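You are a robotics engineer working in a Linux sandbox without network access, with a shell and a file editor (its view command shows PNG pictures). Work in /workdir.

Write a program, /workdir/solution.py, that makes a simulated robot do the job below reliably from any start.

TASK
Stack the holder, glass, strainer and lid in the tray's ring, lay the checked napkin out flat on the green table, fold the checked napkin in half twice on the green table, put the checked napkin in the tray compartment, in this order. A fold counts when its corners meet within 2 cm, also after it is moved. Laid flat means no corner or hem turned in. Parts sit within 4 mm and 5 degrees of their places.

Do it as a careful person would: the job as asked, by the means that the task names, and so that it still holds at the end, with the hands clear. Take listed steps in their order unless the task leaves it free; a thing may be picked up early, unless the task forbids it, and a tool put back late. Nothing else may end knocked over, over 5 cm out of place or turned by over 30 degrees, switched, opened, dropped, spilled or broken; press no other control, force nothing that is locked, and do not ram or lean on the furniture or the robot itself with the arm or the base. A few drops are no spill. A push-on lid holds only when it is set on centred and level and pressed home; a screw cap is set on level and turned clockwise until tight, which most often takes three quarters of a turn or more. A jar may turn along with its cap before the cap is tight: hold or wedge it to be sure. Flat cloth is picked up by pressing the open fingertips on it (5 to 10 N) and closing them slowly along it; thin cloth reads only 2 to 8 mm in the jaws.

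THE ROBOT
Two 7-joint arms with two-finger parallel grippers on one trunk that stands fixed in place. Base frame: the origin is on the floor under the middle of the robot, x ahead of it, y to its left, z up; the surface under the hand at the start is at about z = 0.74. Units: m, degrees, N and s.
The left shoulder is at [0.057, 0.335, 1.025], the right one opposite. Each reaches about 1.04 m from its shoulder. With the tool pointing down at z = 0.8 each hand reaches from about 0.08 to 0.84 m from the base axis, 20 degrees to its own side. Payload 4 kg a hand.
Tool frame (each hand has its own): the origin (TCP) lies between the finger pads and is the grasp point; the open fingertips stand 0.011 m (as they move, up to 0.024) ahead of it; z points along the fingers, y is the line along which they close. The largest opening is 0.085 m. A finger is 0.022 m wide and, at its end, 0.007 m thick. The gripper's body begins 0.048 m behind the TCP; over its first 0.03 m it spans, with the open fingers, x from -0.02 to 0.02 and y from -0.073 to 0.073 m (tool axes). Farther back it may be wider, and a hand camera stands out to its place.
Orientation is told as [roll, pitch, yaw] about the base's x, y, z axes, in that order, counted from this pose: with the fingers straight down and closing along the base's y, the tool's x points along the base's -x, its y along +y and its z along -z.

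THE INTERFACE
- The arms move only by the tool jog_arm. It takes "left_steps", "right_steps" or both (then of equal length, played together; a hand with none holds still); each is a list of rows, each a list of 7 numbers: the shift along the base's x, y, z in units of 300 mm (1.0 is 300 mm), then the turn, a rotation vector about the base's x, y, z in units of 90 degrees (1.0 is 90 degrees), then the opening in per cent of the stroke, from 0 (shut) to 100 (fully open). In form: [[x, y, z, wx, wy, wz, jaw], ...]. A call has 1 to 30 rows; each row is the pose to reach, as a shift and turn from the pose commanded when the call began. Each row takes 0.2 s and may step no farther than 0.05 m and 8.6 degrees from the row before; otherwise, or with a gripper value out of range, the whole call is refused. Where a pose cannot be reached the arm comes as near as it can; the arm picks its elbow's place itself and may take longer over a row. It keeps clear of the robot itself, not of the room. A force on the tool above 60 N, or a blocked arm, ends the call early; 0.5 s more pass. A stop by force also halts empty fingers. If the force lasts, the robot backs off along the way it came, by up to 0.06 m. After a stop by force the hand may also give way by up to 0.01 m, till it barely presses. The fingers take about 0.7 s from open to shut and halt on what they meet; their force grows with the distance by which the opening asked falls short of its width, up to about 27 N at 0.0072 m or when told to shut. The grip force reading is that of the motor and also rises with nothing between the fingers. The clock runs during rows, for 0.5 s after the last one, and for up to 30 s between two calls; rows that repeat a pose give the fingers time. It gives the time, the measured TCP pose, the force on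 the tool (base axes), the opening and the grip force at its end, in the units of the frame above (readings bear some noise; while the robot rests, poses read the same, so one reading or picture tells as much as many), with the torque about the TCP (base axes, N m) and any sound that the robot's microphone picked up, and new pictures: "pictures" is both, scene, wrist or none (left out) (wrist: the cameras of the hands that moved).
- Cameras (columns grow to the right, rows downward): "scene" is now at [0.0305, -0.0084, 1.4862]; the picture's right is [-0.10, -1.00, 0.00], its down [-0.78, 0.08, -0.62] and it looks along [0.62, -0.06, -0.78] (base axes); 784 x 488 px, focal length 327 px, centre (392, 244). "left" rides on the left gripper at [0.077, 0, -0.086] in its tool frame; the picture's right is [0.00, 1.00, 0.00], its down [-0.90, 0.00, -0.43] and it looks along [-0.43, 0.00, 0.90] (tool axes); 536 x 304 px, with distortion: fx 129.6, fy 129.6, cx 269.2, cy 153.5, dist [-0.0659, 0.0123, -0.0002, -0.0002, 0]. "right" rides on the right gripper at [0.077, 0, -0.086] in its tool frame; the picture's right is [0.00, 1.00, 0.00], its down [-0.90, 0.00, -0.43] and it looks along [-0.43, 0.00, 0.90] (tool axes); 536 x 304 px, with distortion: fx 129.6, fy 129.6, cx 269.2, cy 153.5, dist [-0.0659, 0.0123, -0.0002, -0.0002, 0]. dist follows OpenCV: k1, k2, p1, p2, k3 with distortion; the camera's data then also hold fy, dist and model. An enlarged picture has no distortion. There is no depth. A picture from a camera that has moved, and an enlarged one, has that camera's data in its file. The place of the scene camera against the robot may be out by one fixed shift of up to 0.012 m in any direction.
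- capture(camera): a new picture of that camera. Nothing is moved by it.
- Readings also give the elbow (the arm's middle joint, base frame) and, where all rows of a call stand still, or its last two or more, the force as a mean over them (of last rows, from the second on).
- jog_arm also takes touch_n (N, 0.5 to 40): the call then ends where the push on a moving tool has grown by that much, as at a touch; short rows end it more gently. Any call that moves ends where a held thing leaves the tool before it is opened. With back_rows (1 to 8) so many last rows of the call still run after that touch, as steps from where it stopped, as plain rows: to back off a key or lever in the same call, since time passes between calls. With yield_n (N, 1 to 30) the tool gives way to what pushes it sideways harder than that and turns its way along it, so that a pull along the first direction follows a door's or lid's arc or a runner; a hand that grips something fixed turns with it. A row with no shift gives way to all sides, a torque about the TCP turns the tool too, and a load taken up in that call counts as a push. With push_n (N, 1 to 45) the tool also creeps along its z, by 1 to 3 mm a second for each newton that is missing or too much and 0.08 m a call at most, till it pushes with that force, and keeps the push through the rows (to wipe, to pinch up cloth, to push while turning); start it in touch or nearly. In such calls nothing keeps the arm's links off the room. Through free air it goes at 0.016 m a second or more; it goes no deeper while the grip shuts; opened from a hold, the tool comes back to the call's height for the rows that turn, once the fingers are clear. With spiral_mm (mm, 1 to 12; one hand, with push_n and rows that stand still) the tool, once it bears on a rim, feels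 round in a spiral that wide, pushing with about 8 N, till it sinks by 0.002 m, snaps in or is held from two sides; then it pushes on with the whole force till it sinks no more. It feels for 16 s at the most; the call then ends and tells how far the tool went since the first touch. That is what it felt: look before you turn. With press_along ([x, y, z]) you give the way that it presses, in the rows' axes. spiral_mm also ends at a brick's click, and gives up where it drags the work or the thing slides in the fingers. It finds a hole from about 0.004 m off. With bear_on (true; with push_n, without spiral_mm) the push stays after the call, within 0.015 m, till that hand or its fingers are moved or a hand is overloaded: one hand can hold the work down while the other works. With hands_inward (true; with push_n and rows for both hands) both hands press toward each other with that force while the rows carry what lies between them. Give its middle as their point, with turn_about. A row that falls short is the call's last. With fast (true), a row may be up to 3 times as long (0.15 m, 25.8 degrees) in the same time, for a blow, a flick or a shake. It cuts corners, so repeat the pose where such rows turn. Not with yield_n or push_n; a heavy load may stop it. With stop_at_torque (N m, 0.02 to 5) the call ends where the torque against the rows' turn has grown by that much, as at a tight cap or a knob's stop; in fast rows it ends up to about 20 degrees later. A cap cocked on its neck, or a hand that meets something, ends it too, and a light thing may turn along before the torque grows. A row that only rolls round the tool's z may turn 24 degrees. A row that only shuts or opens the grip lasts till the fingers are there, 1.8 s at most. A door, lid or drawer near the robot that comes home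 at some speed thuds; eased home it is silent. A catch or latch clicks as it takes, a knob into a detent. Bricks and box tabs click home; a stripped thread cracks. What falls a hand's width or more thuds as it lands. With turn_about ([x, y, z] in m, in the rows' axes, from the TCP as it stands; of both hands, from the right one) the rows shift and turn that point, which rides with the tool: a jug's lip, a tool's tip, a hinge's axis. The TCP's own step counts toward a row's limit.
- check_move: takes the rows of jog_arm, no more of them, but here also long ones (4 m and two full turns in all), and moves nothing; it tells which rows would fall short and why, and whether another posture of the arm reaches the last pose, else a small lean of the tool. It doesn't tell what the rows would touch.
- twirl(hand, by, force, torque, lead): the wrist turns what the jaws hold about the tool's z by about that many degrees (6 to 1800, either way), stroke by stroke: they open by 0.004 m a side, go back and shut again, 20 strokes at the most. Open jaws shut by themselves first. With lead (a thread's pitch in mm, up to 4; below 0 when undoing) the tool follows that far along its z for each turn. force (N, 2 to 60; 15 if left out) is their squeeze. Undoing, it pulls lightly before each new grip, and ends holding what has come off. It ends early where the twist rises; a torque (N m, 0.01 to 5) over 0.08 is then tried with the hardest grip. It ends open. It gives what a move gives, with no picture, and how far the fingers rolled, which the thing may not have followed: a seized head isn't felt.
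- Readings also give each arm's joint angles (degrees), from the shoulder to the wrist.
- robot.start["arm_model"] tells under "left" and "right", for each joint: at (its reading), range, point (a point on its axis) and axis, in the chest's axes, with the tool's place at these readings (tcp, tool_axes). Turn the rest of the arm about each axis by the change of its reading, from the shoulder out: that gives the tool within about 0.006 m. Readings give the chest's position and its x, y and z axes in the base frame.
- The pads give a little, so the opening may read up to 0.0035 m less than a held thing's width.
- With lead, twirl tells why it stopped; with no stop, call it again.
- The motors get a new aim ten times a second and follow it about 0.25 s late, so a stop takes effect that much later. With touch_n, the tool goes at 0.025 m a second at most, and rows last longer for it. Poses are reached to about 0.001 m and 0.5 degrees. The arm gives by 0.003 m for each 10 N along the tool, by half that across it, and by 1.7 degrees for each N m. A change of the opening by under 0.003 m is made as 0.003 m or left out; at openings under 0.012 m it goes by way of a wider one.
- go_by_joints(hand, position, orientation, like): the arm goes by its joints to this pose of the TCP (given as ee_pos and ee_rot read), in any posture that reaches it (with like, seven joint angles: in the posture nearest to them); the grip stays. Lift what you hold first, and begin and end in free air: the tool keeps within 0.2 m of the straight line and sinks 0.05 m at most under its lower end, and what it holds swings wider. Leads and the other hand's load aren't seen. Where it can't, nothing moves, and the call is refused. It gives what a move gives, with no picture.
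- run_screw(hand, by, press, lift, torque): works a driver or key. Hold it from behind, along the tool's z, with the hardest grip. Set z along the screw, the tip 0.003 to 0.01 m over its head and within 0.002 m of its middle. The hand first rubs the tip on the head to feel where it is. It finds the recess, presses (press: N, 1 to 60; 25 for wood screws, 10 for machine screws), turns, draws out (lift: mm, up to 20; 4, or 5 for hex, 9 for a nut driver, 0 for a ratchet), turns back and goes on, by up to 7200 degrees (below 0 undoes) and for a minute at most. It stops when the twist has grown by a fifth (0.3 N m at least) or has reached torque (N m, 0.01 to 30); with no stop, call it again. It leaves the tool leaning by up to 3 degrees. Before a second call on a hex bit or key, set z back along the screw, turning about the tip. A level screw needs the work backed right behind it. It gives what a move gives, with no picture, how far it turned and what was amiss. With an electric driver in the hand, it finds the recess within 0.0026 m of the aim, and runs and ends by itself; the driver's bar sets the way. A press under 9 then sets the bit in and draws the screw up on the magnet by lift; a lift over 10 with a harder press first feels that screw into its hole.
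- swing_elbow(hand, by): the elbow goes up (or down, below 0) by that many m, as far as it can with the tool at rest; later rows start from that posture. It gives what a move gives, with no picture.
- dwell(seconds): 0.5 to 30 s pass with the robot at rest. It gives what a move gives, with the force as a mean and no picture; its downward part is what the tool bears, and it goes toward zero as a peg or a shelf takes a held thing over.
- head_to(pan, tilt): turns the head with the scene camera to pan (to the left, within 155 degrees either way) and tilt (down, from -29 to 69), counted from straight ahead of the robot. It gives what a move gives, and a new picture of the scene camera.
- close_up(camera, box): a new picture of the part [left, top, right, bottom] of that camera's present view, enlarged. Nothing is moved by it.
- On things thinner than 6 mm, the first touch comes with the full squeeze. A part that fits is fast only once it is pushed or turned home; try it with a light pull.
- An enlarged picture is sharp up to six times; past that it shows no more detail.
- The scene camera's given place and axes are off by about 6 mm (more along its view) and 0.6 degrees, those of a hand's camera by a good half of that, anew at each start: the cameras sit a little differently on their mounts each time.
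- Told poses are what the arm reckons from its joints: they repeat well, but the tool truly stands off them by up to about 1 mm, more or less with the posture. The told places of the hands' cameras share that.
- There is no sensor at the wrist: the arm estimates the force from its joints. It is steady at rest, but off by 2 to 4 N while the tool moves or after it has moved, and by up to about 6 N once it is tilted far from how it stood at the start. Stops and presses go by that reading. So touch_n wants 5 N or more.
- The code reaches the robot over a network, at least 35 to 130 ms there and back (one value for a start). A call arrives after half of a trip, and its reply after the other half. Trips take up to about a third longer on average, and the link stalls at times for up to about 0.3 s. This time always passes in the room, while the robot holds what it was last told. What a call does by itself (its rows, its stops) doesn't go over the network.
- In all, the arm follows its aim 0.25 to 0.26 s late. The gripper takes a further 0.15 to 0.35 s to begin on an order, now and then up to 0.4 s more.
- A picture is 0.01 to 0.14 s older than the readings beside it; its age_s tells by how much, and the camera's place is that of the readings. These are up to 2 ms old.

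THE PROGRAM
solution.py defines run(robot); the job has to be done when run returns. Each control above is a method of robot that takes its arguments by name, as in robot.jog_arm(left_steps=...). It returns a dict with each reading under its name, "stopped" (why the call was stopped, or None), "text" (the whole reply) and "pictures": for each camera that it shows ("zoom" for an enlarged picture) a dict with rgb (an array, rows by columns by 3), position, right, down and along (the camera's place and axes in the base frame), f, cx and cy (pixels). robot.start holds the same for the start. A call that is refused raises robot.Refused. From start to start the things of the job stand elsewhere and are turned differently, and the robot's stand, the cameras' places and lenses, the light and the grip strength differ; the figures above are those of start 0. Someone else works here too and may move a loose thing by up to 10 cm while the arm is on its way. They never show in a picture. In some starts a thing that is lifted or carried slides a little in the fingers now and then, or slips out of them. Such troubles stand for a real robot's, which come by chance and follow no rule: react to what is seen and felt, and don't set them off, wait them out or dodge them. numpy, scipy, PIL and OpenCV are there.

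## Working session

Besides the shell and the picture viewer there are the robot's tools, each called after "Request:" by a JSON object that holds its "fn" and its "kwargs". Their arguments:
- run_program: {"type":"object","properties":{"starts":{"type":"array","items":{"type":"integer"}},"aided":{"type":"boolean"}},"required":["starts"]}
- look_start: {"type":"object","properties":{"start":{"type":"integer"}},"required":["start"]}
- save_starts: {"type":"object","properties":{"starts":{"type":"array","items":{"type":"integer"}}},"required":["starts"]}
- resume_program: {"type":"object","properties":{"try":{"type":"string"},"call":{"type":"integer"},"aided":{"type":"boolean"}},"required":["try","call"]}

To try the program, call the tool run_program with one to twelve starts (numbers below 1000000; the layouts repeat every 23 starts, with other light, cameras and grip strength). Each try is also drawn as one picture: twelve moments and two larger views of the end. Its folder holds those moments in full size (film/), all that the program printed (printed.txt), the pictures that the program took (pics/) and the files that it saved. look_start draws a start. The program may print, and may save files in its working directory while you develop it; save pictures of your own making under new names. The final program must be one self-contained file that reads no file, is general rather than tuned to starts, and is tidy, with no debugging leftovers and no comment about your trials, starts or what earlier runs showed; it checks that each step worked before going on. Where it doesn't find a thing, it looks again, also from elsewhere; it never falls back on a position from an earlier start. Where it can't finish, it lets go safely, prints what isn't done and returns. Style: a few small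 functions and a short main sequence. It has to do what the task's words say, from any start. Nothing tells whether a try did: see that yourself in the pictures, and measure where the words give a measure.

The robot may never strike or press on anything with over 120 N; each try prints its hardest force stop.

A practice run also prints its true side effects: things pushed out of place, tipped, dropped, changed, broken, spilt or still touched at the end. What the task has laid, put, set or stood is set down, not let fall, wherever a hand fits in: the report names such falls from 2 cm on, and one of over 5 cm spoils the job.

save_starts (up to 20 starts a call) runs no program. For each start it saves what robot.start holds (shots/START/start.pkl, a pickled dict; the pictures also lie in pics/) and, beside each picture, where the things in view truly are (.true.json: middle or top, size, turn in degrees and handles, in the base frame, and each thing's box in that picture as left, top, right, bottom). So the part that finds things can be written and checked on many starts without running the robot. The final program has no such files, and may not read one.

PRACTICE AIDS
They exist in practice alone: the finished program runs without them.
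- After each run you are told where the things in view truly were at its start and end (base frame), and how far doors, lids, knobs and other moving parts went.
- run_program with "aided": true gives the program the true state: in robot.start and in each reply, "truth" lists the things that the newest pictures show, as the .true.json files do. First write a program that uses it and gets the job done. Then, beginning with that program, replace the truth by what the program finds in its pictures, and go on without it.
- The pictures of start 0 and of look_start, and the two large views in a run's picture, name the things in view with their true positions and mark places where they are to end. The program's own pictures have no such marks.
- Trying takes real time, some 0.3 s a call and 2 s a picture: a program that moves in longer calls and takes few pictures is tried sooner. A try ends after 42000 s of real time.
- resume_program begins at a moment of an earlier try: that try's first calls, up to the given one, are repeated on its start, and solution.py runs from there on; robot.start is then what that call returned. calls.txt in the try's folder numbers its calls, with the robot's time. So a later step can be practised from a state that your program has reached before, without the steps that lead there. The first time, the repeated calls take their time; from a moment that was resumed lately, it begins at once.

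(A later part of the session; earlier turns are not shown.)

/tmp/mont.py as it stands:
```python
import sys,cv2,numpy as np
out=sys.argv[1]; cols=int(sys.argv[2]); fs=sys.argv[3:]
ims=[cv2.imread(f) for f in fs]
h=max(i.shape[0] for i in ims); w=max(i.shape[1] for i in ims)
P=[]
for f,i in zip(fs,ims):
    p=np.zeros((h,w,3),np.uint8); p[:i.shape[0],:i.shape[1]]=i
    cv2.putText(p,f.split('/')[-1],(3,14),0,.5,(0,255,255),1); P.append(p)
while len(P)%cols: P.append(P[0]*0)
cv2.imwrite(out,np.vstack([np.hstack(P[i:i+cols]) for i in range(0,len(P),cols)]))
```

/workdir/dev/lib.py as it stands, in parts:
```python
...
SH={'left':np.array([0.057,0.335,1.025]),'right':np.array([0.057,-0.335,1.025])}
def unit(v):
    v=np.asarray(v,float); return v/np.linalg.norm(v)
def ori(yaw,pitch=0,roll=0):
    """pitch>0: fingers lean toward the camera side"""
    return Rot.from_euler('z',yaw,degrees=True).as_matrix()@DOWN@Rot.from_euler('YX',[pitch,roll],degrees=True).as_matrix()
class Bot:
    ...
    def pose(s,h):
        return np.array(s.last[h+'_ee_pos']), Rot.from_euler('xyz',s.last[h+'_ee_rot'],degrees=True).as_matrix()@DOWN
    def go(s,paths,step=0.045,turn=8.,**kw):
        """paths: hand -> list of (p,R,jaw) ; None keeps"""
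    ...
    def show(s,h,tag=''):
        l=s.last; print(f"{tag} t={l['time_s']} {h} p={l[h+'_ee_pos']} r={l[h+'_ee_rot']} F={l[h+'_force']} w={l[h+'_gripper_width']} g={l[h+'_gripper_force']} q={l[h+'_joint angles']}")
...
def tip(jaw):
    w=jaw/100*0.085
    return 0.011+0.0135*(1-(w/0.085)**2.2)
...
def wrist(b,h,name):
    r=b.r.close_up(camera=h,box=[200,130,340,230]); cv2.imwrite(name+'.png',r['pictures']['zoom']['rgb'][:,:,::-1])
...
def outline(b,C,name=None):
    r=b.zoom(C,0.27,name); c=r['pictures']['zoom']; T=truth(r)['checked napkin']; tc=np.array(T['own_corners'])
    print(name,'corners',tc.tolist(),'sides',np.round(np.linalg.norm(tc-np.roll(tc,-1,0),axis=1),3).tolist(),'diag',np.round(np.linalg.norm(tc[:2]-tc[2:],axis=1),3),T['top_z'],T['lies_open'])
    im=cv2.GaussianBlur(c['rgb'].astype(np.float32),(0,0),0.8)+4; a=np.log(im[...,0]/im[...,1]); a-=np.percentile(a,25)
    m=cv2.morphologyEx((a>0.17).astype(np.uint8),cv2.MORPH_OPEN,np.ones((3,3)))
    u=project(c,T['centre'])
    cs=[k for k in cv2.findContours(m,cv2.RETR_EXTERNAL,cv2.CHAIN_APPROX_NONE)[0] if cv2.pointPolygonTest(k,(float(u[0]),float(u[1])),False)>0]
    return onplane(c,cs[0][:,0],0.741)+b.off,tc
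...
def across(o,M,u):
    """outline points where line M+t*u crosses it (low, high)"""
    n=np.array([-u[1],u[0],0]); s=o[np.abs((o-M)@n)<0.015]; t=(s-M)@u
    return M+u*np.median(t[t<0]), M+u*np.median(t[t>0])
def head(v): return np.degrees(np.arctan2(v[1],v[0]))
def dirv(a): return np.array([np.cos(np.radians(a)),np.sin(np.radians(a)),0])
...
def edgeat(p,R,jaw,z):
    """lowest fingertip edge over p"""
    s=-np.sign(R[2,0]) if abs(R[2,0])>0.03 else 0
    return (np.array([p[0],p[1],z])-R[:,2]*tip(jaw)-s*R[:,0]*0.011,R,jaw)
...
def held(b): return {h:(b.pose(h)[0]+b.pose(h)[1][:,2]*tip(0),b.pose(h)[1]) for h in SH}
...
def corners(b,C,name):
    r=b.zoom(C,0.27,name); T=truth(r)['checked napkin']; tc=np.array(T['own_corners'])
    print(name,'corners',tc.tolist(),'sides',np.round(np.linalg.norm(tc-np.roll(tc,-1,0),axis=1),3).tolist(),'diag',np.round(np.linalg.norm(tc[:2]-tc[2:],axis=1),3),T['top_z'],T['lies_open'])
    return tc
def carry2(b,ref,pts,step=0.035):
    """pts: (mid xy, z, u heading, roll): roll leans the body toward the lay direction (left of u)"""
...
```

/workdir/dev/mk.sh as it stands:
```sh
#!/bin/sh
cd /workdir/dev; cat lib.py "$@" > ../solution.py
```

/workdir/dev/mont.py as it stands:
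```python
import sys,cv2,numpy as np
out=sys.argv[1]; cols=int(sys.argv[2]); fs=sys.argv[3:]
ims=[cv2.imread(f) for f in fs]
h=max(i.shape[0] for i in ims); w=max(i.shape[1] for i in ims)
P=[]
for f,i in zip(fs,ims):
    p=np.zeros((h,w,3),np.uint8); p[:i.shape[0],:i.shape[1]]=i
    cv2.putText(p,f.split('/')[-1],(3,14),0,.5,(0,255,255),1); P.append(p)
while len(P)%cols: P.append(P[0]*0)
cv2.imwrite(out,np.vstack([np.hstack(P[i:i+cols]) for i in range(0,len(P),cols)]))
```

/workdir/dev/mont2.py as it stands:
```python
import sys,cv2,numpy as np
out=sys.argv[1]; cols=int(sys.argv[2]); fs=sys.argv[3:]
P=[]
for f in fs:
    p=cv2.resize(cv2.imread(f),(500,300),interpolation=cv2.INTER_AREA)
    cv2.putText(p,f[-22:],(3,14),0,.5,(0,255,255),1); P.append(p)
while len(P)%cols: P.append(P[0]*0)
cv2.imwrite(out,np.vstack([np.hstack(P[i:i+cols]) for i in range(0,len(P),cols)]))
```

View /workdir/runs/018_start3/m.png

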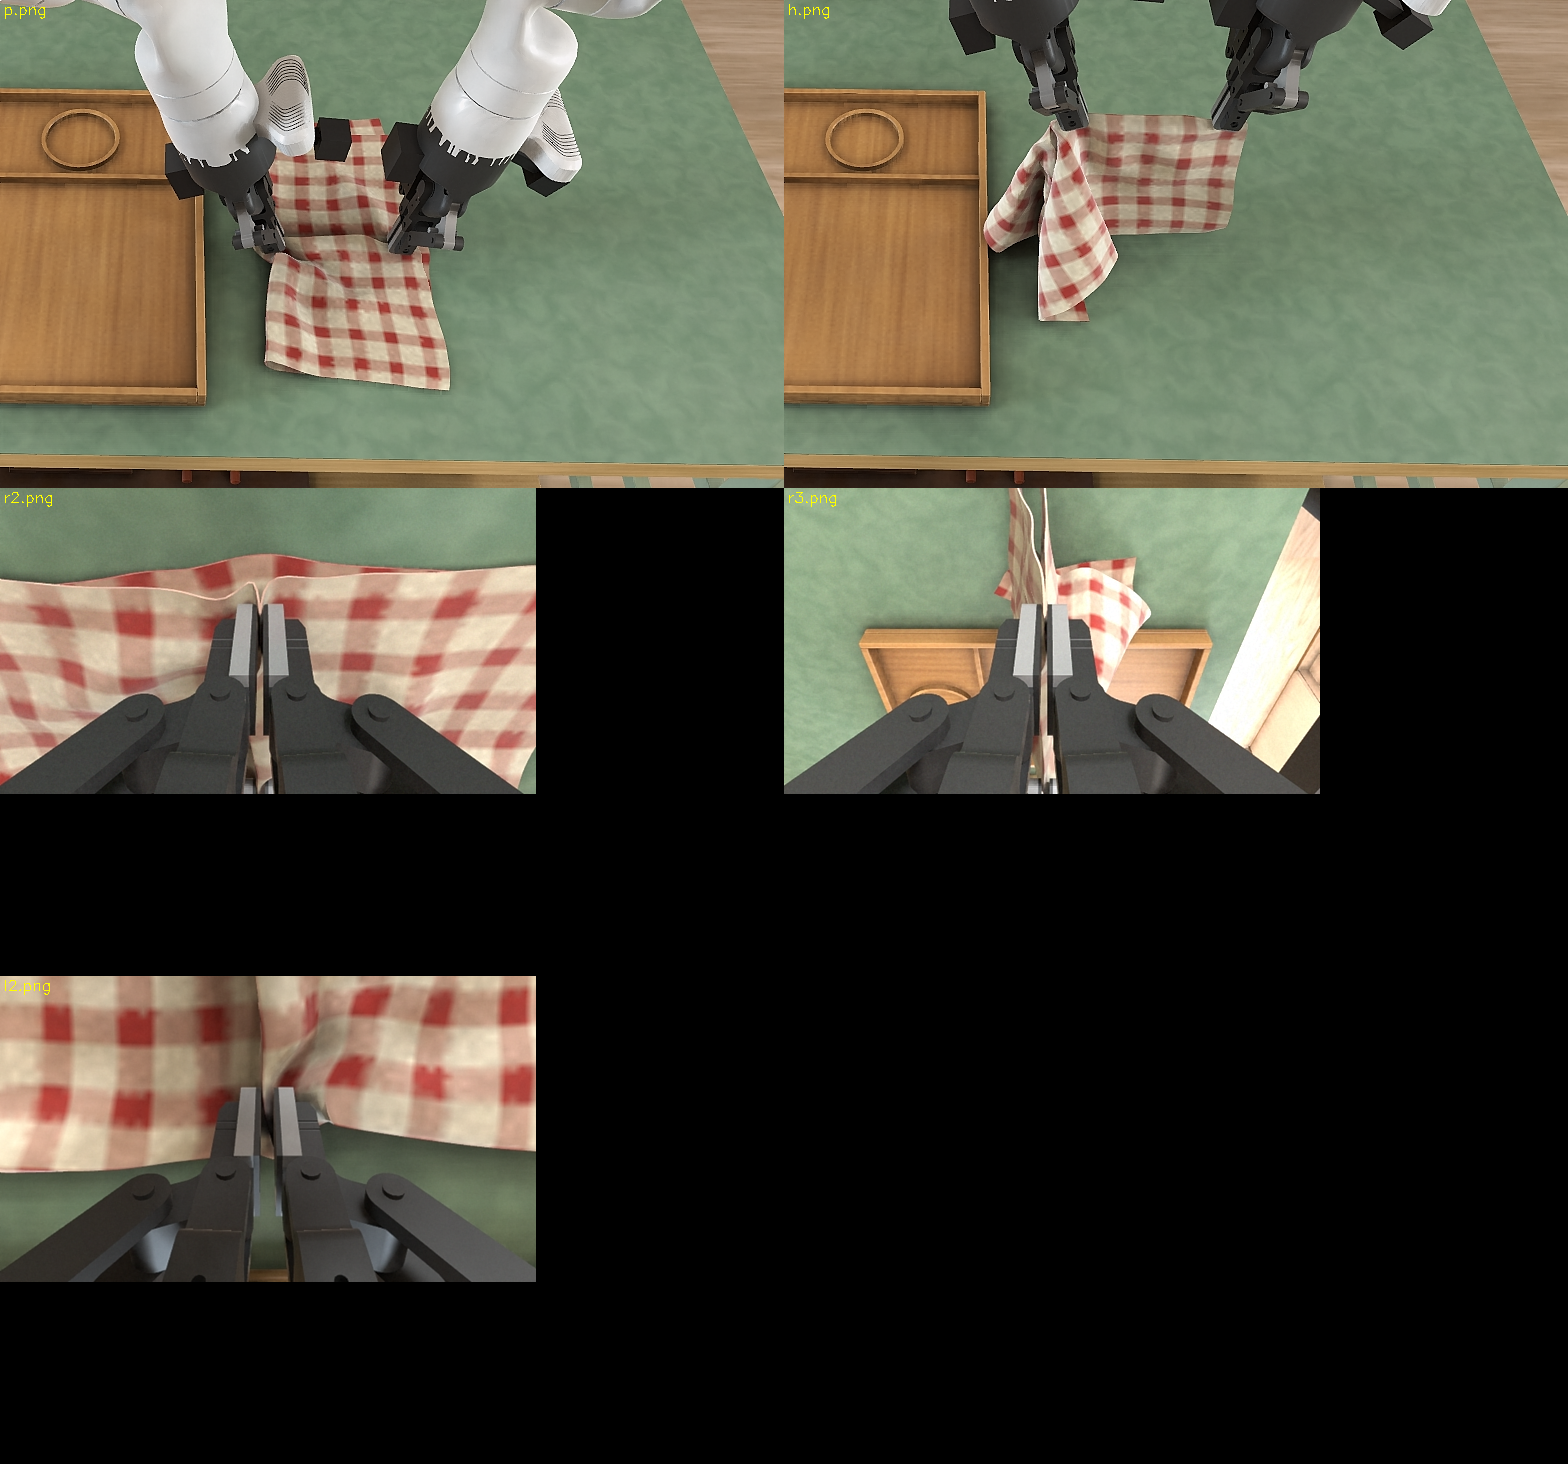

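```bash
cd /workdir
cat >> dev/lib.py <<'E'
def pinch7(b,jobs,f=8,jaws=(.85,.7,.55,.4,.25)):
    # jobs: h->(p,R,jaw)
    b.go({h:[edgeat(p,R,jaw,0.775),edgeat(p,R,jaw,0.744)] for h,(p,R,jaw) in jobs.items()})
    def drift(R,jaw,t): return R[:,2]*[1,1,0]*(tip(jaw)-tip(jaw*t))
    b.go({h:[(None,None,None)]*2+[(b.pose(h)[0]+drift(R,jaw,t)+R[:,0]*[1,1,0]*0.0015*(i%2-.5),None,jaw*t) for i,t in enumerate(jaws,1)]+[(None,None,0)] for h,(p,R,jaw) in jobs.items()},push_n=f,press_along=[0,0,-1])
    for h in jobs: b.show(h,'pinched')
E
cat > dev/e15.py <<'E'
def run(robot):
    b=Bot(robot); t0=time.time(); b.off=np.array([0.0139,0.0026,0])
    C=np.array([0.56,-0.2,0.74])
    o,c=outline(b,C,'f1')
    mn=(c[0]+c[3])/2; mf=(c[1]+c[2])/2; n=unit((mf-mn)*[1,1,0]); a=head(n); u=dirv(a-90)
    L,R=across(o,(mn+mf)/2-u*0.07,u); print(L,R)
    RR=ori(-270+a,-20)
    b.go({'right':[([0.57,-0.24,0.85],RR,45)]})
    for dx,f in((0,25),(-0.08,16)):
        pinch7(b,{'right':(R-u*0.015+n*dx,RR,45)},f=f)
        wrist(b,'right',f'r{f}a'); c=corners(b,C,'p')
        p=b.pose('right')[0]
        b.go({'right':[(p+[0,0,0.025],)]}); wrist(b,'right',f'r{f}b'); b.show('right')
        b.go({'right':[(p+[0,0,0.001],)]})
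        b.go({'right':[(None,None,None),(p+[0,0.001,0.001],None,20),(p+[0,0,0.001],None,45),(None,None,None)]},push_n=7,press_along=[0,0,-1])
        b.go({'right':[(p+[0,0,0.03],)]}); c=corners(b,C,'q')
    print('real',time.time()-t0,b.tm)
E
dev/mk.sh e15.py
```

```text
(no output)
```

Request:
{"fn": "resume_program", "kwargs": {"try": "016_start3", "call": 29, "aided": true}}

```text
start 3: the program ran to its end; ended at 64 s after 23 calls; force stops 0; side effects: none; picture: runs/019_start3/film.png
truly, at the start (base frame, m): glass holder middle [0.725, 0.345, 0.781], turned -28.0 degrees; tea glass middle [0.616, 0.324, 0.795], turned -86.0 degrees; tea strainer middle [0.533, 0.319, 0.783], turned -86.0 degrees; strainer lid middle [0.447, 0.345, 0.766], turned 120.0 degrees; checked napkin middle [0.639, -0.208, 0.752], its own corners [[0.576, -0.089, 0.74], [0.441, -0.213, 0.741], [0.714, -0.323, 0.741], [0.837, -0.195, 0.741]], 56% lying open; green table top [0.715, 0.01, 0.74], turned -90.0 degrees; tray compartment top [0.528, 0.095, 0.746], turned -90.0 degrees; narrow board middle [0.588, 0.322, 0.746], turned -86.0 degrees; tea tray middle [0.58, 0.095, 0.75], turned -90.0 degrees
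truly, at the end (base frame, m): glass holder middle [0.725, 0.345, 0.781], turned -28.0 degrees; tea glass middle [0.616, 0.324, 0.795], turned -86.0 degrees; tea strainer middle [0.533, 0.319, 0.783], turned -86.0 degrees; strainer lid middle [0.447, 0.345, 0.766], turned 120.0 degrees; checked napkin middle [0.577, -0.157, 0.743], its own corners [[0.432, -0.246, 0.741], [0.711, -0.239, 0.741], [0.737, -0.212, 0.741], [0.443, -0.236, 0.741]], 50% lying open; green table top [0.715, 0.01, 0.74], turned -90.0 degrees; tray compartment top [0.528, 0.095, 0.746], turned -90.0 degrees; tea tray middle [0.58, 0.095, 0.75], turned -90.0 degrees; narrow board middle [0.588, 0.322, 0.746], turned -86.0 degrees
f1 corners [[0.407, -0.216, 0.741], [0.722, -0.223, 0.741], [0.733, -0.213, 0.742], [0.416, -0.22, 0.741]] sides [0.315, 0.015, 0.317, 0.01] diag [0.326 0.306] 0.759 0.52
[ 0.5695     -0.06936117  0.74125   ] [ 0.5695     -0.22598062  0.74125   ]
pinched t=51.9 right p=[0.5723, -0.2085, 0.7682] r=[-0.1, -20.2, 90.2] F=[-3.5, -2.3, 26.0] w=0.0076 g=35.0 q=[-2.7, 49.0, -6.8, 92.3, -23.5, 40.7, -73.4]
p corners [[0.44, -0.24, 0.741], [0.708, -0.238, 0.741], [0.73, -0.217, 0.741], [0.458, -0.24, 0.741]] sides [0.268, 0.03, 0.273, 0.018] diag [0.291 0.25 ] 0.765 0.47
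 t=52.8 right p=[0.5692, -0.2103, 0.7788] r=[0.4, -20.0, 90.0] F=[-2.4, -2.8, -2.0] w=0.002 g=12.0 q=[-2.4, 47.6, -6.3, 92.5, -23.3, 42.2, -74.1]
q corners [[0.43, -0.241, 0.741], [0.71, -0.239, 0.741], [0.734, -0.215, 0.741], [0.445, -0.239, 0.741]] sides [0.28, 0.034, 0.29, 0.015] diag [0.305 0.265] 0.757 0.5
pinched t=60.5 right p=[0.4909, -0.2088, 0.7679] r=[0.0, -20.1, 90.3] F=[-3.2, -0.7, 14.4] w=0.0024 g=43.7 q=[-4.9, 43.1, -9.7, 109.2, -27.5, 30.4, -67.8]
p corners [[0.452, -0.244, 0.741], [0.707, -0.241, 0.741], [0.734, -0.214, 0.742], [0.454, -0.233, 0.741]] sides [0.255, 0.038, 0.281, 0.011] diag [0.284 0.253] 0.767 0.47
 t=61.4 right p=[0.4893, -0.2091, 0.7853] r=[0.3, -20.0, 90.1] F=[-0.2, -1.6, 0.5] w=0.0024 g=43.6 q=[-4.2, 40.7, -8.7, 109.0, -27.0, 33.0, -69.2]
q corners [[0.432, -0.246, 0.741], [0.711, -0.239, 0.741], [0.737, -0.212, 0.741], [0.443, -0.236, 0.741]] sides [0.279, 0.037, 0.295, 0.015] diag [0.307 0.268] 0.756 0.5
real 237.84816122055054 [(12, 3.2, 10.8), (3, 1.2, 5.5), (8, 3.3, 51.0), (1, 0.9, 12.8), (1, 0.8, 10.6), (4, 2.0, 28.4), (1, 0.7, 7.4), (3, 1.4, 7.1), (8, 2.8, 36.3), (1, 0.9, 12.2), (1, 0.8, 10.4), (4, 1.3, 17.8), (1, 0.8, 8.4)]
```

```bash
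cd /workdir/runs/019_start3; python3 ../../dev/mont.py m.png 2 r25a.png r25b.png r16a.png r16b.png; sed -n 30,60p calls.txt
```

```text
30 44.3 s capture
31 44.4 s close_up
32 47.4 s jog_arm
33 48.6 s jog_arm
34 51.9 s jog_arm
35 52.0 s close_up
36 52.0 s close_up
37 52.8 s jog_arm
38 52.9 s close_up
39 53.6 s jog_arm
40 55.6 s jog_arm
41 56.3 s jog_arm
42 56.4 s close_up
43 57.7 s jog_arm
44 60.5 s jog_arm
45 60.5 s close_up
46 60.6 s close_up
47 61.4 s jog_arm
48 61.4 s close_up
49 62.2 s jog_arm
50 63.5 s jog_arm
51 64.3 s jog_arm
52 64.3 s close_up
```

View /workdir/runs/019_start3/m.png

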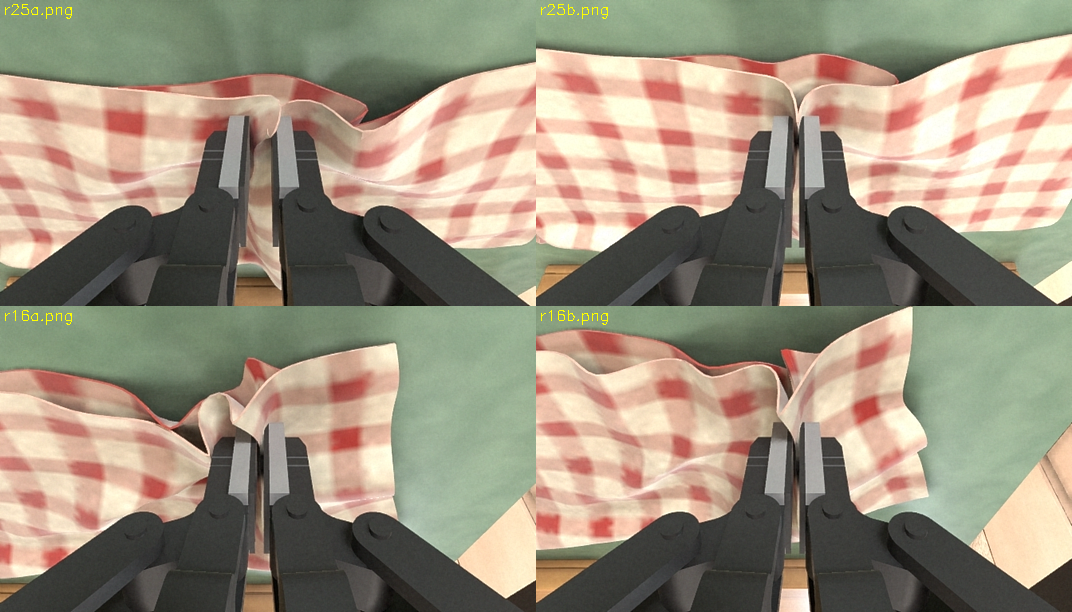

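```bash
cd /workdir
cat > dev/e16.py <<'E'
def run(robot):
    b=Bot(robot); t0=time.time(); b.off=np.array([0.0139,0.0026,0])
    C=np.array([0.56,-0.2,0.74])
    o,c=outline(b,C,'f1')
    mn=(c[0]+c[3])/2; mf=(c[1]+c[2])/2; n=unit((mf-mn)*[1,1,0]); a=head(n); u=dirv(a-90)
    L,R=across(o,(mn+mf)/2-u*0.07,u); print(L,R)
    RR=ori(-270+a,-15); RL=ori(-270+a,20)
    b.go({'left':[([0.55,-0.03,0.86],RL,45),edgeat(L+u*0.035,RL,45,0.775)],'right':[([0.57,-0.24,0.85],RR,60),edgeat(R+u*0.005,RR,60,0.76)]})
    wrist(b,'right','r0'); wrist(b,'left','l0')
    for k,(d,f) in enumerate(((0.04,3),(0.03,6))):
        b.go({'left':[edgeat(L+u*d,RL,45,0.7455)]})
        p=b.pose('left')[0]
        b.go({'left':[(None,)]*3+[(p-u*0.005*i,) for i in (1,2,3,3)]},push_n=f,press_along=[0,0,-1]); b.show('left','dragged')
        wrist(b,'right',f'r{k+1}a')
        b.go({'left':[(b.pose('left')[0]+[0,0,0.03],)]})
        wrist(b,'right',f'r{k+1}b'); wrist(b,'left',f'l{k+1}'); c=corners(b,C,'q')
    print('real',time.time()-t0,b.tm)
E
dev/mk.sh e16.py
```

```text
(no output)
```

Request:
{"fn": "resume_program", "kwargs": {"try": "016_start3", "call": 29, "aided": true}}

```text
start 3: the program ran to its end; ended at 57 s after 19 calls; force stops 0; side effects: none; picture: runs/020_start3/film.png
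truly, at the start (base frame, m): glass holder middle [0.725, 0.345, 0.781], turned -28.0 degrees; tea glass middle [0.616, 0.324, 0.795], turned -86.0 degrees; tea strainer middle [0.533, 0.319, 0.783], turned -86.0 degrees; strainer lid middle [0.447, 0.345, 0.766], turned 120.0 degrees; checked napkin middle [0.639, -0.208, 0.752], its own corners [[0.576, -0.089, 0.74], [0.441, -0.213, 0.741], [0.714, -0.323, 0.741], [0.837, -0.195, 0.741]], 56% lying open; green table top [0.715, 0.01, 0.74], turned -90.0 degrees; tray compartment top [0.528, 0.095, 0.746], turned -90.0 degrees; narrow board middle [0.588, 0.322, 0.746], turned -86.0 degrees; tea tray middle [0.58, 0.095, 0.75], turned -90.0 degrees
truly, at the end (base frame, m): glass holder middle [0.725, 0.345, 0.781], turned -28.0 degrees; tea glass middle [0.616, 0.324, 0.795], turned -86.0 degrees; tea strainer middle [0.533, 0.319, 0.783], turned -86.0 degrees; strainer lid middle [0.447, 0.345, 0.766], turned 120.0 degrees; checked napkin middle [0.571, -0.135, 0.742], its own corners [[0.411, -0.208, 0.741], [0.718, -0.213, 0.741], [0.729, -0.204, 0.742], [0.42, -0.211, 0.741]], 52% lying open; green table top [0.715, 0.01, 0.74], turned -90.0 degrees; tray compartment top [0.528, 0.095, 0.746], turned -90.0 degrees; tea tray middle [0.58, 0.095, 0.75], turned -90.0 degrees; narrow board middle [0.588, 0.322, 0.746], turned -86.0 degrees
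f1 corners [[0.407, -0.216, 0.741], [0.722, -0.223, 0.741], [0.733, -0.213, 0.742], [0.416, -0.22, 0.741]] sides [0.315, 0.015, 0.317, 0.01] diag [0.326 0.306] 0.759 0.52
[ 0.5695     -0.06936117  0.74125   ] [ 0.5695     -0.22598062  0.74125   ]
dragged t=52.1 left p=[0.5701, -0.0966, 0.7691] r=[0.0, 19.8, 90.0] F=[-0.2, -1.1, 1.3] w=0.0376 g=0.0 q=[15.3, 63.3, -37.0, 69.4, 23.0, 43.8, 43.7]
q corners [[0.407, -0.216, 0.741], [0.722, -0.223, 0.741], [0.733, -0.213, 0.742], [0.416, -0.22, 0.741]] sides [0.315, 0.015, 0.317, 0.01] diag [0.326 0.306] 0.759 0.52
dragged t=55.9 left p=[0.569, -0.0884, 0.7664] r=[-0.2, 20.3, 89.9] F=[0.5, -1.7, 5.4] w=0.038 g=0.2 q=[14.0, 63.0, -37.1, 71.4, 22.8, 42.1, 44.4]
q corners [[0.411, -0.208, 0.741], [0.718, -0.213, 0.741], [0.729, -0.204, 0.742], [0.42, -0.211, 0.741]] sides [0.307, 0.014, 0.309, 0.009] diag [0.318 0.298] 0.759 0.52
real 89.20142149925232 [(15, 4.3, 12.9), (1, 1.7, 9.0), (7, 1.9, 14.6), (1, 0.9, 3.9), (1, 0.9, 4.5), (7, 2.0, 21.5), (1, 0.8, 7.7)]
```

```bash
cd /workdir/runs/020_start3; python3 ../../dev/mont.py m.png 2 r0.png r1a.png r2a.png r2b.png l0.png l2.png
```

```text
(no output)
```

View /workdir/runs/020_start3/m.png

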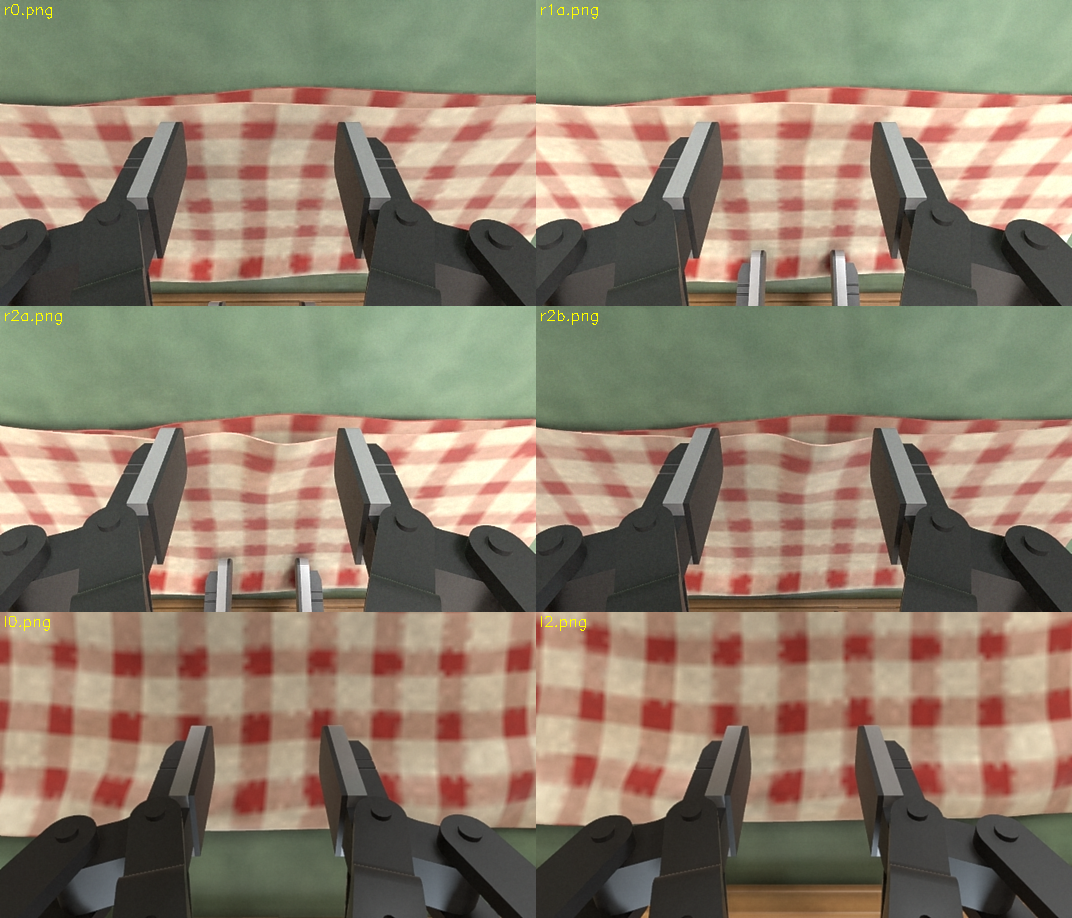

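```bash
cd /workdir
cat >> dev/lib.py <<'E'
def arch(b,jobs,f=8,j0=90,j1=45,n=7,dbg=None):
    # jobs: h->(p,R)
    b.go({h:[edgeat(p,R,j0,0.775),edgeat(p,R,j0,0.744)] for h,(p,R) in jobs.items()})
    b.go({h:[(None,None,None)]*2+[(b.pose(h)[0]+R[:,2]*(tip(j0)-tip(j))+R[:,0]*[1,1,0]*0.001*(i%2-.5),None,j) for i,j in enumerate(list(np.linspace(j0,j1,n+1)[1:])+[j1],1)] for h,(p,R) in jobs.items()},push_n=f,press_along=[0,0,-1])
    for h in jobs: b.show(h,'arched')
    if dbg: dbg()
    b.go({h:[(b.pose(h)[0]+[0,0,0.005],None,j1*0.6),(b.pose(h)[0]+[0,0,0.007],None,j1*0.3),(None,None,0)] for h in jobs})
    for h in jobs: b.show(h,'shut')
E
cat > dev/e17.py <<'E'
def run(robot):
    b=Bot(robot); t0=time.time(); b.off=np.array([0.0139,0.0026,0])
    C=np.array([0.56,-0.2,0.74])
    o,c=outline(b,C,'f1')
    mn=(c[0]+c[3])/2; mf=(c[1]+c[2])/2; n=unit((mf-mn)*[1,1,0]); a=head(n); u=dirv(a-90)
    L,R=across(o,(mn+mf)/2-u*0.07,u); print(L,R)
    RL=ori(-270+a,20); RR=ori(-270+a,-10)
    b.go({'left':[([0.55,-0.03,0.86],RL,90)],'right':[([0.57,-0.24,0.85],RR,90)]})
    def dbg(): corners(b,C,'arch'); wrist(b,'left','l1'); wrist(b,'right','r1')
    arch(b,{'left':(L+u*0.008,RL),'right':(R-u*0.013,RR)},dbg=dbg)
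    c=corners(b,C,'p'); ref=held(b); wrist(b,'left','l2'); wrist(b,'right','r2')
    print('right',(c-ref['right'][0])@n)
    M=(ref['left'][0]+ref['right'][0])/2; a0=head(u)
    end=np.array([0.375+0.08,M[1]-0.02,0.74]); d=dirv(180)
    carry2(b,ref,[(M,0.03,a0,0),(M,0.175,a0,0)])
    c=corners(b,C,'h'); b.show('left'); b.show('right'); wrist(b,'right','r3')
    if np.ptp(c[:,2])>0.05 or c[:,2].min()<0.745: return
    carry2(b,ref,[(end-d*0.19,0.175,-90,0),(end-d*0.155,0.14,-90,5),(end-d*0.08,0.08,-90,5),(end,0.012,-90,5)])
    corners(b,C,'laid'); b.show('left'); b.show('right')
    b.go({h:[(b.pose(h)[0]+d*0.001*i+[0,0,0.001*i],None,j) for i,j in enumerate([15,30,30,30],1)]+[(b.pose(h)[0]+d*0.02+[0,0,0.04],),(b.pose(h)[0]+[0,0.2 if h=='left' else -0.2,0.15],)] for h in SH})
    outline(b,C,'f2')
    print('real',time.time()-t0,b.tm)
E
dev/mk.sh e17.py
```

```text
(no output)
```

Request:
{"fn": "resume_program", "kwargs": {"try": "016_start3", "call": 29, "aided": true}}

```text
start 3: the program ran to its end; ended at 67 s after 19 calls; force stops 0; side effects: none; picture: runs/021_start3/film.png
truly, at the start (base frame, m): glass holder middle [0.725, 0.345, 0.781], turned -28.0 degrees; tea glass middle [0.616, 0.324, 0.795], turned -86.0 degrees; tea strainer middle [0.533, 0.319, 0.783], turned -86.0 degrees; strainer lid middle [0.447, 0.345, 0.766], turned 120.0 degrees; checked napkin middle [0.639, -0.208, 0.752], its own corners [[0.576, -0.089, 0.74], [0.441, -0.213, 0.741], [0.714, -0.323, 0.741], [0.837, -0.195, 0.741]], 56% lying open; green table top [0.715, 0.01, 0.74], turned -90.0 degrees; tray compartment top [0.528, 0.095, 0.746], turned -90.0 degrees; narrow board middle [0.588, 0.322, 0.746], turned -86.0 degrees; tea tray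 middle [0.58, 0.095, 0.75], turned -90.0 degrees
truly, at the end (base frame, m): glass holder middle [0.725, 0.345, 0.781], turned -28.0 degrees; tea glass middle [0.616, 0.324, 0.795], turned -86.0 degrees; tea strainer middle [0.533, 0.319, 0.783], turned -86.0 degrees; strainer lid middle [0.447, 0.345, 0.766], turned 120.0 degrees; checked napkin middle [0.505, -0.162, 0.744], its own corners [[0.562, -0.244, 0.741], [0.58, -0.24, 0.741], [0.612, -0.211, 0.741], [0.571, -0.235, 0.741]], 29% lying open; green table top [0.715, 0.01, 0.74], turned -90.0 degrees; tray compartment top [0.528, 0.095, 0.746], turned -90.0 degrees; tea tray middle [0.58, 0.095, 0.75], turned -90.0 degrees; narrow board middle [0.588, 0.322, 0.746], turned -86.0 degrees
f1 corners [[0.407, -0.216, 0.741], [0.722, -0.223, 0.741], [0.733, -0.213, 0.742], [0.416, -0.22, 0.741]] sides [0.315, 0.015, 0.317, 0.01] diag [0.326 0.306] 0.759 0.52
[ 0.5695     -0.06936117  0.74125   ] [ 0.5695     -0.22598062  0.74125   ]
arched t=51.8 left p=[0.5699, -0.0807, 0.7666] r=[-0.3, 20.2, 89.7] F=[-1.4, -1.8, 7.8] w=0.0368 g=1.4 q=[13.1, 62.8, -37.4, 72.1, 23.2, 42.0, 44.8]
arched t=51.8 right p=[0.5721, -0.2049, 0.766] r=[-0.3, -10.0, 90.2] F=[-0.6, -0.9, 8.7] w=0.0368 g=2.1 q=[7.5, 47.6, -0.5, 91.6, -14.9, 40.1, -86.3]
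arch corners [[0.43, -0.222, 0.741], [0.705, -0.224, 0.741], [0.716, -0.214, 0.742], [0.439, -0.225, 0.741]] sides [0.275, 0.015, 0.277, 0.009] diag [0.286 0.266] 0.771 0.46
shut t=58.4 left p=[0.5729, -0.0789, 0.7747] r=[-0.7, 20.2, 89.6] F=[1.0, -0.4, 6.9] w=0.0032 g=19.3 q=[12.9, 62.0, -37.5, 72.0, 23.1, 42.5, 44.9]
shut t=58.4 right p=[0.5697, -0.2051, 0.7678] r=[0.0, -9.9, 90.1] F=[-2.4, -0.2, -0.2] w=0.0024 g=44.0 q=[7.6, 47.3, -0.3, 91.8, -14.9, 40.5, -86.4]
p corners [[0.445, -0.221, 0.741], [0.691, -0.228, 0.741], [0.714, -0.213, 0.741], [0.444, -0.217, 0.741]] sides [0.246, 0.027, 0.27, 0.004] diag [0.269 0.247] 0.773 0.43
right [-0.12469265  0.12130735  0.14430735 -0.12569265]
h corners [[0.564, -0.227, 0.791], [0.586, -0.232, 0.794], [0.588, -0.205, 0.757], [0.564, -0.218, 0.785]] sides [0.023, 0.046, 0.039, 0.011] diag [0.047 0.028] 0.942 0.07
 t=60.3 left p=[0.5678, -0.0781, 0.9326] r=[-0.1, 20.1, 91.4] F=[0.5, -2.6, 1.6] w=0.0028 g=17.6 q=[12.6, 50.1, -41.2, 64.6, 17.3, 60.4, 43.5]
 t=60.3 right p=[0.5716, -0.2049, 0.9384] r=[0.1, -9.9, 92.0] F=[-0.6, 0.1, -2.4] w=0.0024 g=43.6 q=[9.2, 33.6, 2.3, 81.2, -12.3, 64.9, -90.1]
laid corners [[0.562, -0.244, 0.741], [0.58, -0.239, 0.741], [0.612, -0.21, 0.741], [0.571, -0.235, 0.741]] sides [0.019, 0.043, 0.048, 0.013] diag [0.06 0.01] 0.783 0.25
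 t=63.2 left p=[0.4575, -0.0998, 0.7781] r=[4.2, 20.0, 93.1] F=[0.0, -1.3, 5.3] w=0.0028 g=17.5 q=[17.3, 55.2, -36.5, 88.6, 21.0, 33.4, 33.4]
 t=63.2 right p=[0.458, -0.225, 0.7786] r=[4.9, -10.0, 91.0] F=[-1.2, 0.5, 4.2] w=0.0024 g=43.8 q=[5.4, 39.2, -2.0, 109.6, -15.7, 36.1, -82.5]
f2 corners [[0.562, -0.244, 0.741], [0.58, -0.24, 0.741], [0.612, -0.211, 0.741], [0.571, -0.235, 0.741]] sides [0.018, 0.043, 0.048, 0.013] diag [0.06 0.01] 0.763 0.29
real 298.50700759887695 [(12, 3.2, 10.5), (3, 1.9, 14.6), (10, 2.5, 35.7), (3, 6.6, 93.3), (6, 1.9, 32.9), (11, 2.9, 51.5), (11, 3.6, 34.1)]
```

```bash
cd /workdir/runs/021_start3; python3 ../../dev/mont2.py m.png 3 r1.png r2.png r3.png l1.png l2.png arch.png p.png h.png f2.png
```

```text
(no output)
```

View /workdir/runs/021_start3/m.png

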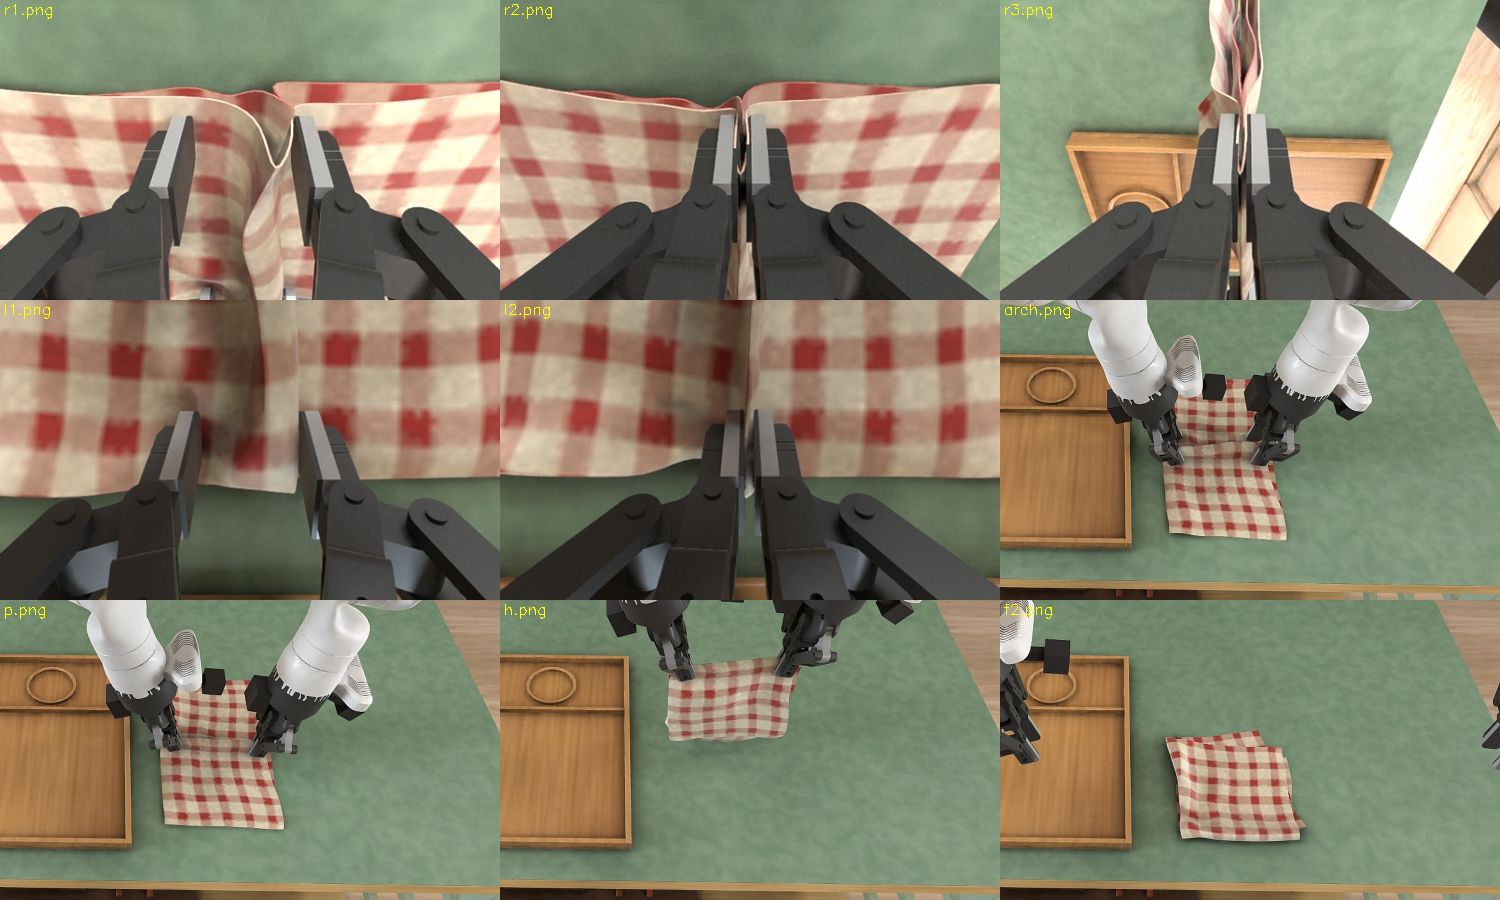

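```bash
cd /workdir
cat >> dev/lib.py <<'E'
def firm(b,hs):
    for k in range(2):
        weak=[h for h in hs if b.last[h+'_gripper_force']<30]
        if not weak: break
        b.go({h:[(b.pose(h)[0]+[0,0,0.001],None,12),(None,None,0)] for h in weak})
        for h in weak: b.show(h,'again')
E
cat > dev/e18.py <<'E'
def run(robot):
    b=Bot(robot); t0=time.time(); b.off=np.array([0.0139,0.0026,0])
    C=np.array([0.56,-0.2,0.74])
    o,c=outline(b,C,'f1')
    mn=(c[0]+c[3])/2; mf=(c[1]+c[2])/2; n=unit((mf-mn)*[1,1,0]); a=head(n); u=dirv(a-90)
    L,R=across(o,(mn+mf)/2-u*0.07,u); print(L,R)
    RL=ori(-270+a,20); RR=ori(-270+a,-20)
    b.go({'left':[([0.55,-0.03,0.86],RL,42)],'right':[([0.57,-0.24,0.85],RR,35)]})
    pinch7(b,{'right':(R-u*0.014-n*0.004,RR,35)},f=6,jaws=(.8,.6,.4))
    p=b.pose('right')[0]; wrist(b,'right','r0'); corners(b,C,'top')
    b.go({'right':[(p+[0,0,0.006],),(p+[0,0,0.006]-u*0.008,),(p+[0,0,0.003]-u*0.008,)]}); wrist(b,'right','r1')
    b.go({'right':[(p+[0,0,0.004]-u*0.008,None,42),(p+[0,0,0.004]-u*0.007,None,42),edgeat(R-u*0.005+n*0.004,RR,42,0.748)]}); wrist(b,'right','r2'); corners(b,C,'bare')
    pinch7(b,{'left':(L+u*0.006,RL,42),'right':(R-u*0.005+n*0.004,RR,42)})
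    firm(b,SH)
    c=corners(b,C,'p'); ref=held(b); wrist(b,'left','l3'); wrist(b,'right','r3')
    print('right',(c-ref['right'][0])@n)
    M=(ref['left'][0]+ref['right'][0])/2; a0=head(u)
    end=np.array([0.375+0.08,M[1]-0.02,0.74]); d=dirv(180)
    carry2(b,ref,[(M,0.03,a0,0),(M,0.175,a0,0)])
    c=corners(b,C,'h'); b.show('left'); b.show('right'); wrist(b,'right','r4')
    if np.ptp(c[:,2])>0.025 or c[:,2].min()<0.745: return
    carry2(b,ref,[(end-d*0.19,0.175,-90,0),(end-d*0.155,0.14,-90,0),(end-d*0.08,0.08,-90,0),(end,0.01,-90,0)])
    corners(b,C,'laid'); b.show('left'); b.show('right')
    b.go({h:[(b.pose(h)[0]+d*0.001*i+[0,0,0.001*i],None,j) for i,j in enumerate([12,20,20,20],1)]+[(b.pose(h)[0]+d*0.004+[0,0,0.04],),(b.pose(h)[0]+[0,0.2 if h=='left' else -0.2,0.15],)] for h in SH})
    outline(b,C,'f2')
    print('real',time.time()-t0,b.tm)
E
dev/mk.sh e18.py
```

```text
(no output)
```

Request:
{"fn": "resume_program", "kwargs": {"try": "016_start3", "call": 29, "aided": true}}

```text
start 3: the program ran to its end; ended at 74 s after 22 calls; force stops 0; side effects: tea napkin is still touched; picture: runs/022_start3/film.png
truly, at the start (base frame, m): glass holder middle [0.725, 0.345, 0.781], turned -28.0 degrees; tea glass middle [0.616, 0.324, 0.795], turned -86.0 degrees; tea strainer middle [0.533, 0.319, 0.783], turned -86.0 degrees; strainer lid middle [0.447, 0.345, 0.766], turned 120.0 degrees; checked napkin middle [0.639, -0.208, 0.752], its own corners [[0.576, -0.089, 0.74], [0.441, -0.213, 0.741], [0.714, -0.323, 0.741], [0.837, -0.195, 0.741]], 56% lying open; green table top [0.715, 0.01, 0.74], turned -90.0 degrees; tray compartment top [0.528, 0.095, 0.746], turned -90.0 degrees; narrow board middle [0.588, 0.322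, 0.746], turned -86.0 degrees; tea tray middle [0.58, 0.095, 0.75], turned -90.0 degrees
truly, at the end (base frame, m): glass holder middle [0.725, 0.345, 0.781], turned -28.0 degrees; tea glass middle [0.616, 0.324, 0.795], turned -86.0 degrees; tea strainer middle [0.533, 0.319, 0.783], turned -86.0 degrees; strainer lid middle [0.447, 0.345, 0.766], turned 120.0 degrees; checked napkin middle [0.576, -0.112, 0.827], its own corners [[0.555, -0.228, 0.77], [0.549, -0.237, 0.8], [0.629, -0.069, 0.742], [0.51, -0.063, 0.741]], 15% lying open; green table top [0.715, 0.01, 0.74], turned -90.0 degrees; tray compartment top [0.528, 0.095, 0.746], turned -90.0 degrees; tea tray middle [0.58, 0.095, 0.75], turned -90.0 degrees; narrow board middle [0.588, 0.322, 0.746], turned -86.0 degrees
f1 corners [[0.407, -0.216, 0.741], [0.722, -0.223, 0.741], [0.733, -0.213, 0.742], [0.416, -0.22, 0.741]] sides [0.315, 0.015, 0.317, 0.01] diag [0.326 0.306] 0.759 0.52
[ 0.5695     -0.06936117  0.74125   ] [ 0.5695     -0.22598062  0.74125   ]
pinched t=56.2 right p=[0.5658, -0.2095, 0.7681] r=[-0.1, -20.3, 90.3] F=[-0.7, -0.8, 6.1] w=0.0024 g=7.1 q=[-3.3, 48.5, -7.5, 93.8, -23.3, 39.7, -73.1]
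top corners [[0.426, -0.236, 0.741], [0.701, -0.244, 0.741], [0.732, -0.214, 0.742], [0.427, -0.229, 0.741]] sides [0.275, 0.043, 0.305, 0.007] diag [0.307 0.274] 0.754 0.51
bare corners [[0.425, -0.235, 0.741], [0.701, -0.243, 0.741], [0.732, -0.214, 0.742], [0.425, -0.228, 0.741]] sides [0.276, 0.042, 0.307, 0.007] diag [0.308 0.276] 0.758 0.51
pinched t=63.6 left p=[0.5697, -0.0806, 0.7676] r=[-0.5, 20.2, 89.8] F=[-0.3, -0.5, 8.3] w=0.0008 g=25.1 q=[13.2, 62.5, -37.3, 72.5, 23.3, 41.6, 44.5]
pinched t=63.6 right p=[0.5767, -0.2194, 0.7679] r=[-0.6, -20.5, 90.5] F=[0.6, 0.3, 6.9] w=0.0024 g=30.0 q=[-4.2, 49.3, -7.0, 91.9, -23.6, 41.0, -71.8]
again t=69.5 left p=[0.5693, -0.0808, 0.7674] r=[-0.5, 20.4, 89.9] F=[-0.5, -2.3, 7.1] w=0.0012 g=7.8 q=[13.0, 62.5, -37.4, 72.7, 23.2, 41.4, 44.5]
again t=71.4 left p=[0.5686, -0.0801, 0.7679] r=[-0.2, 20.2, 89.9] F=[-0.9, -2.4, 5.1] w=0.0016 g=43.5 q=[13.0, 62.5, -37.5, 72.5, 23.1, 41.9, 44.6]
p corners [[0.436, -0.232, 0.741], [0.671, -0.253, 0.741], [0.719, -0.224, 0.741], [0.428, -0.222, 0.741]] sides [0.236, 0.056, 0.291, 0.013] diag [0.283 0.245] 0.758 0.46
right [-0.14083892  0.09416108  0.14216108 -0.14883892]
h corners [[0.553, -0.228, 0.769], [0.551, -0.238, 0.8], [0.629, -0.07, 0.742], [0.51, -0.063, 0.741]] sides [0.033, 0.194, 0.119, 0.173] diag [0.177 0.189] 0.921 0.15
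 t=73.3 left p=[0.5731, -0.0789, 0.9358] r=[-0.1, 20.2, 86.5] F=[0.4, -2.2, -0.2] w=0.0016 g=44.1 q=[12.3, 52.2, -42.9, 60.6, 18.0, 64.2, 48.9]
 t=73.3 right p=[0.5689, -0.2204, 0.9322] r=[0.2, -20.2, 86.4] F=[0.5, -0.8, -2.6] w=0.0024 g=30.6 q=[-1.3, 33.2, -2.3, 86.3, -21.8, 61.0, -83.4]
```

```bash
cd /workdir/runs/022_start3; python3 ../../dev/mont2.py m.png 3 r0.png r1.png r2.png r3.png r4.png l3.png top.png p.png h.png; sed -n 30,60p calls.txt
```

```text
30 44.3 s capture
31 44.4 s close_up
32 48.1 s jog_arm
33 49.5 s jog_arm
34 56.2 s jog_arm
35 56.3 s close_up
36 56.3 s close_up
37 57.5 s jog_arm
38 57.6 s close_up
39 58.7 s jog_arm
40 58.9 s close_up
41 58.9 s close_up
42 60.9 s jog_arm
43 63.6 s jog_arm
44 69.5 s jog_arm
45 71.4 s jog_arm
46 71.5 s close_up
47 71.5 s close_up
48 71.6 s close_up
49 73.3 s jog_arm
50 73.4 s close_up
51 73.5 s close_up
```

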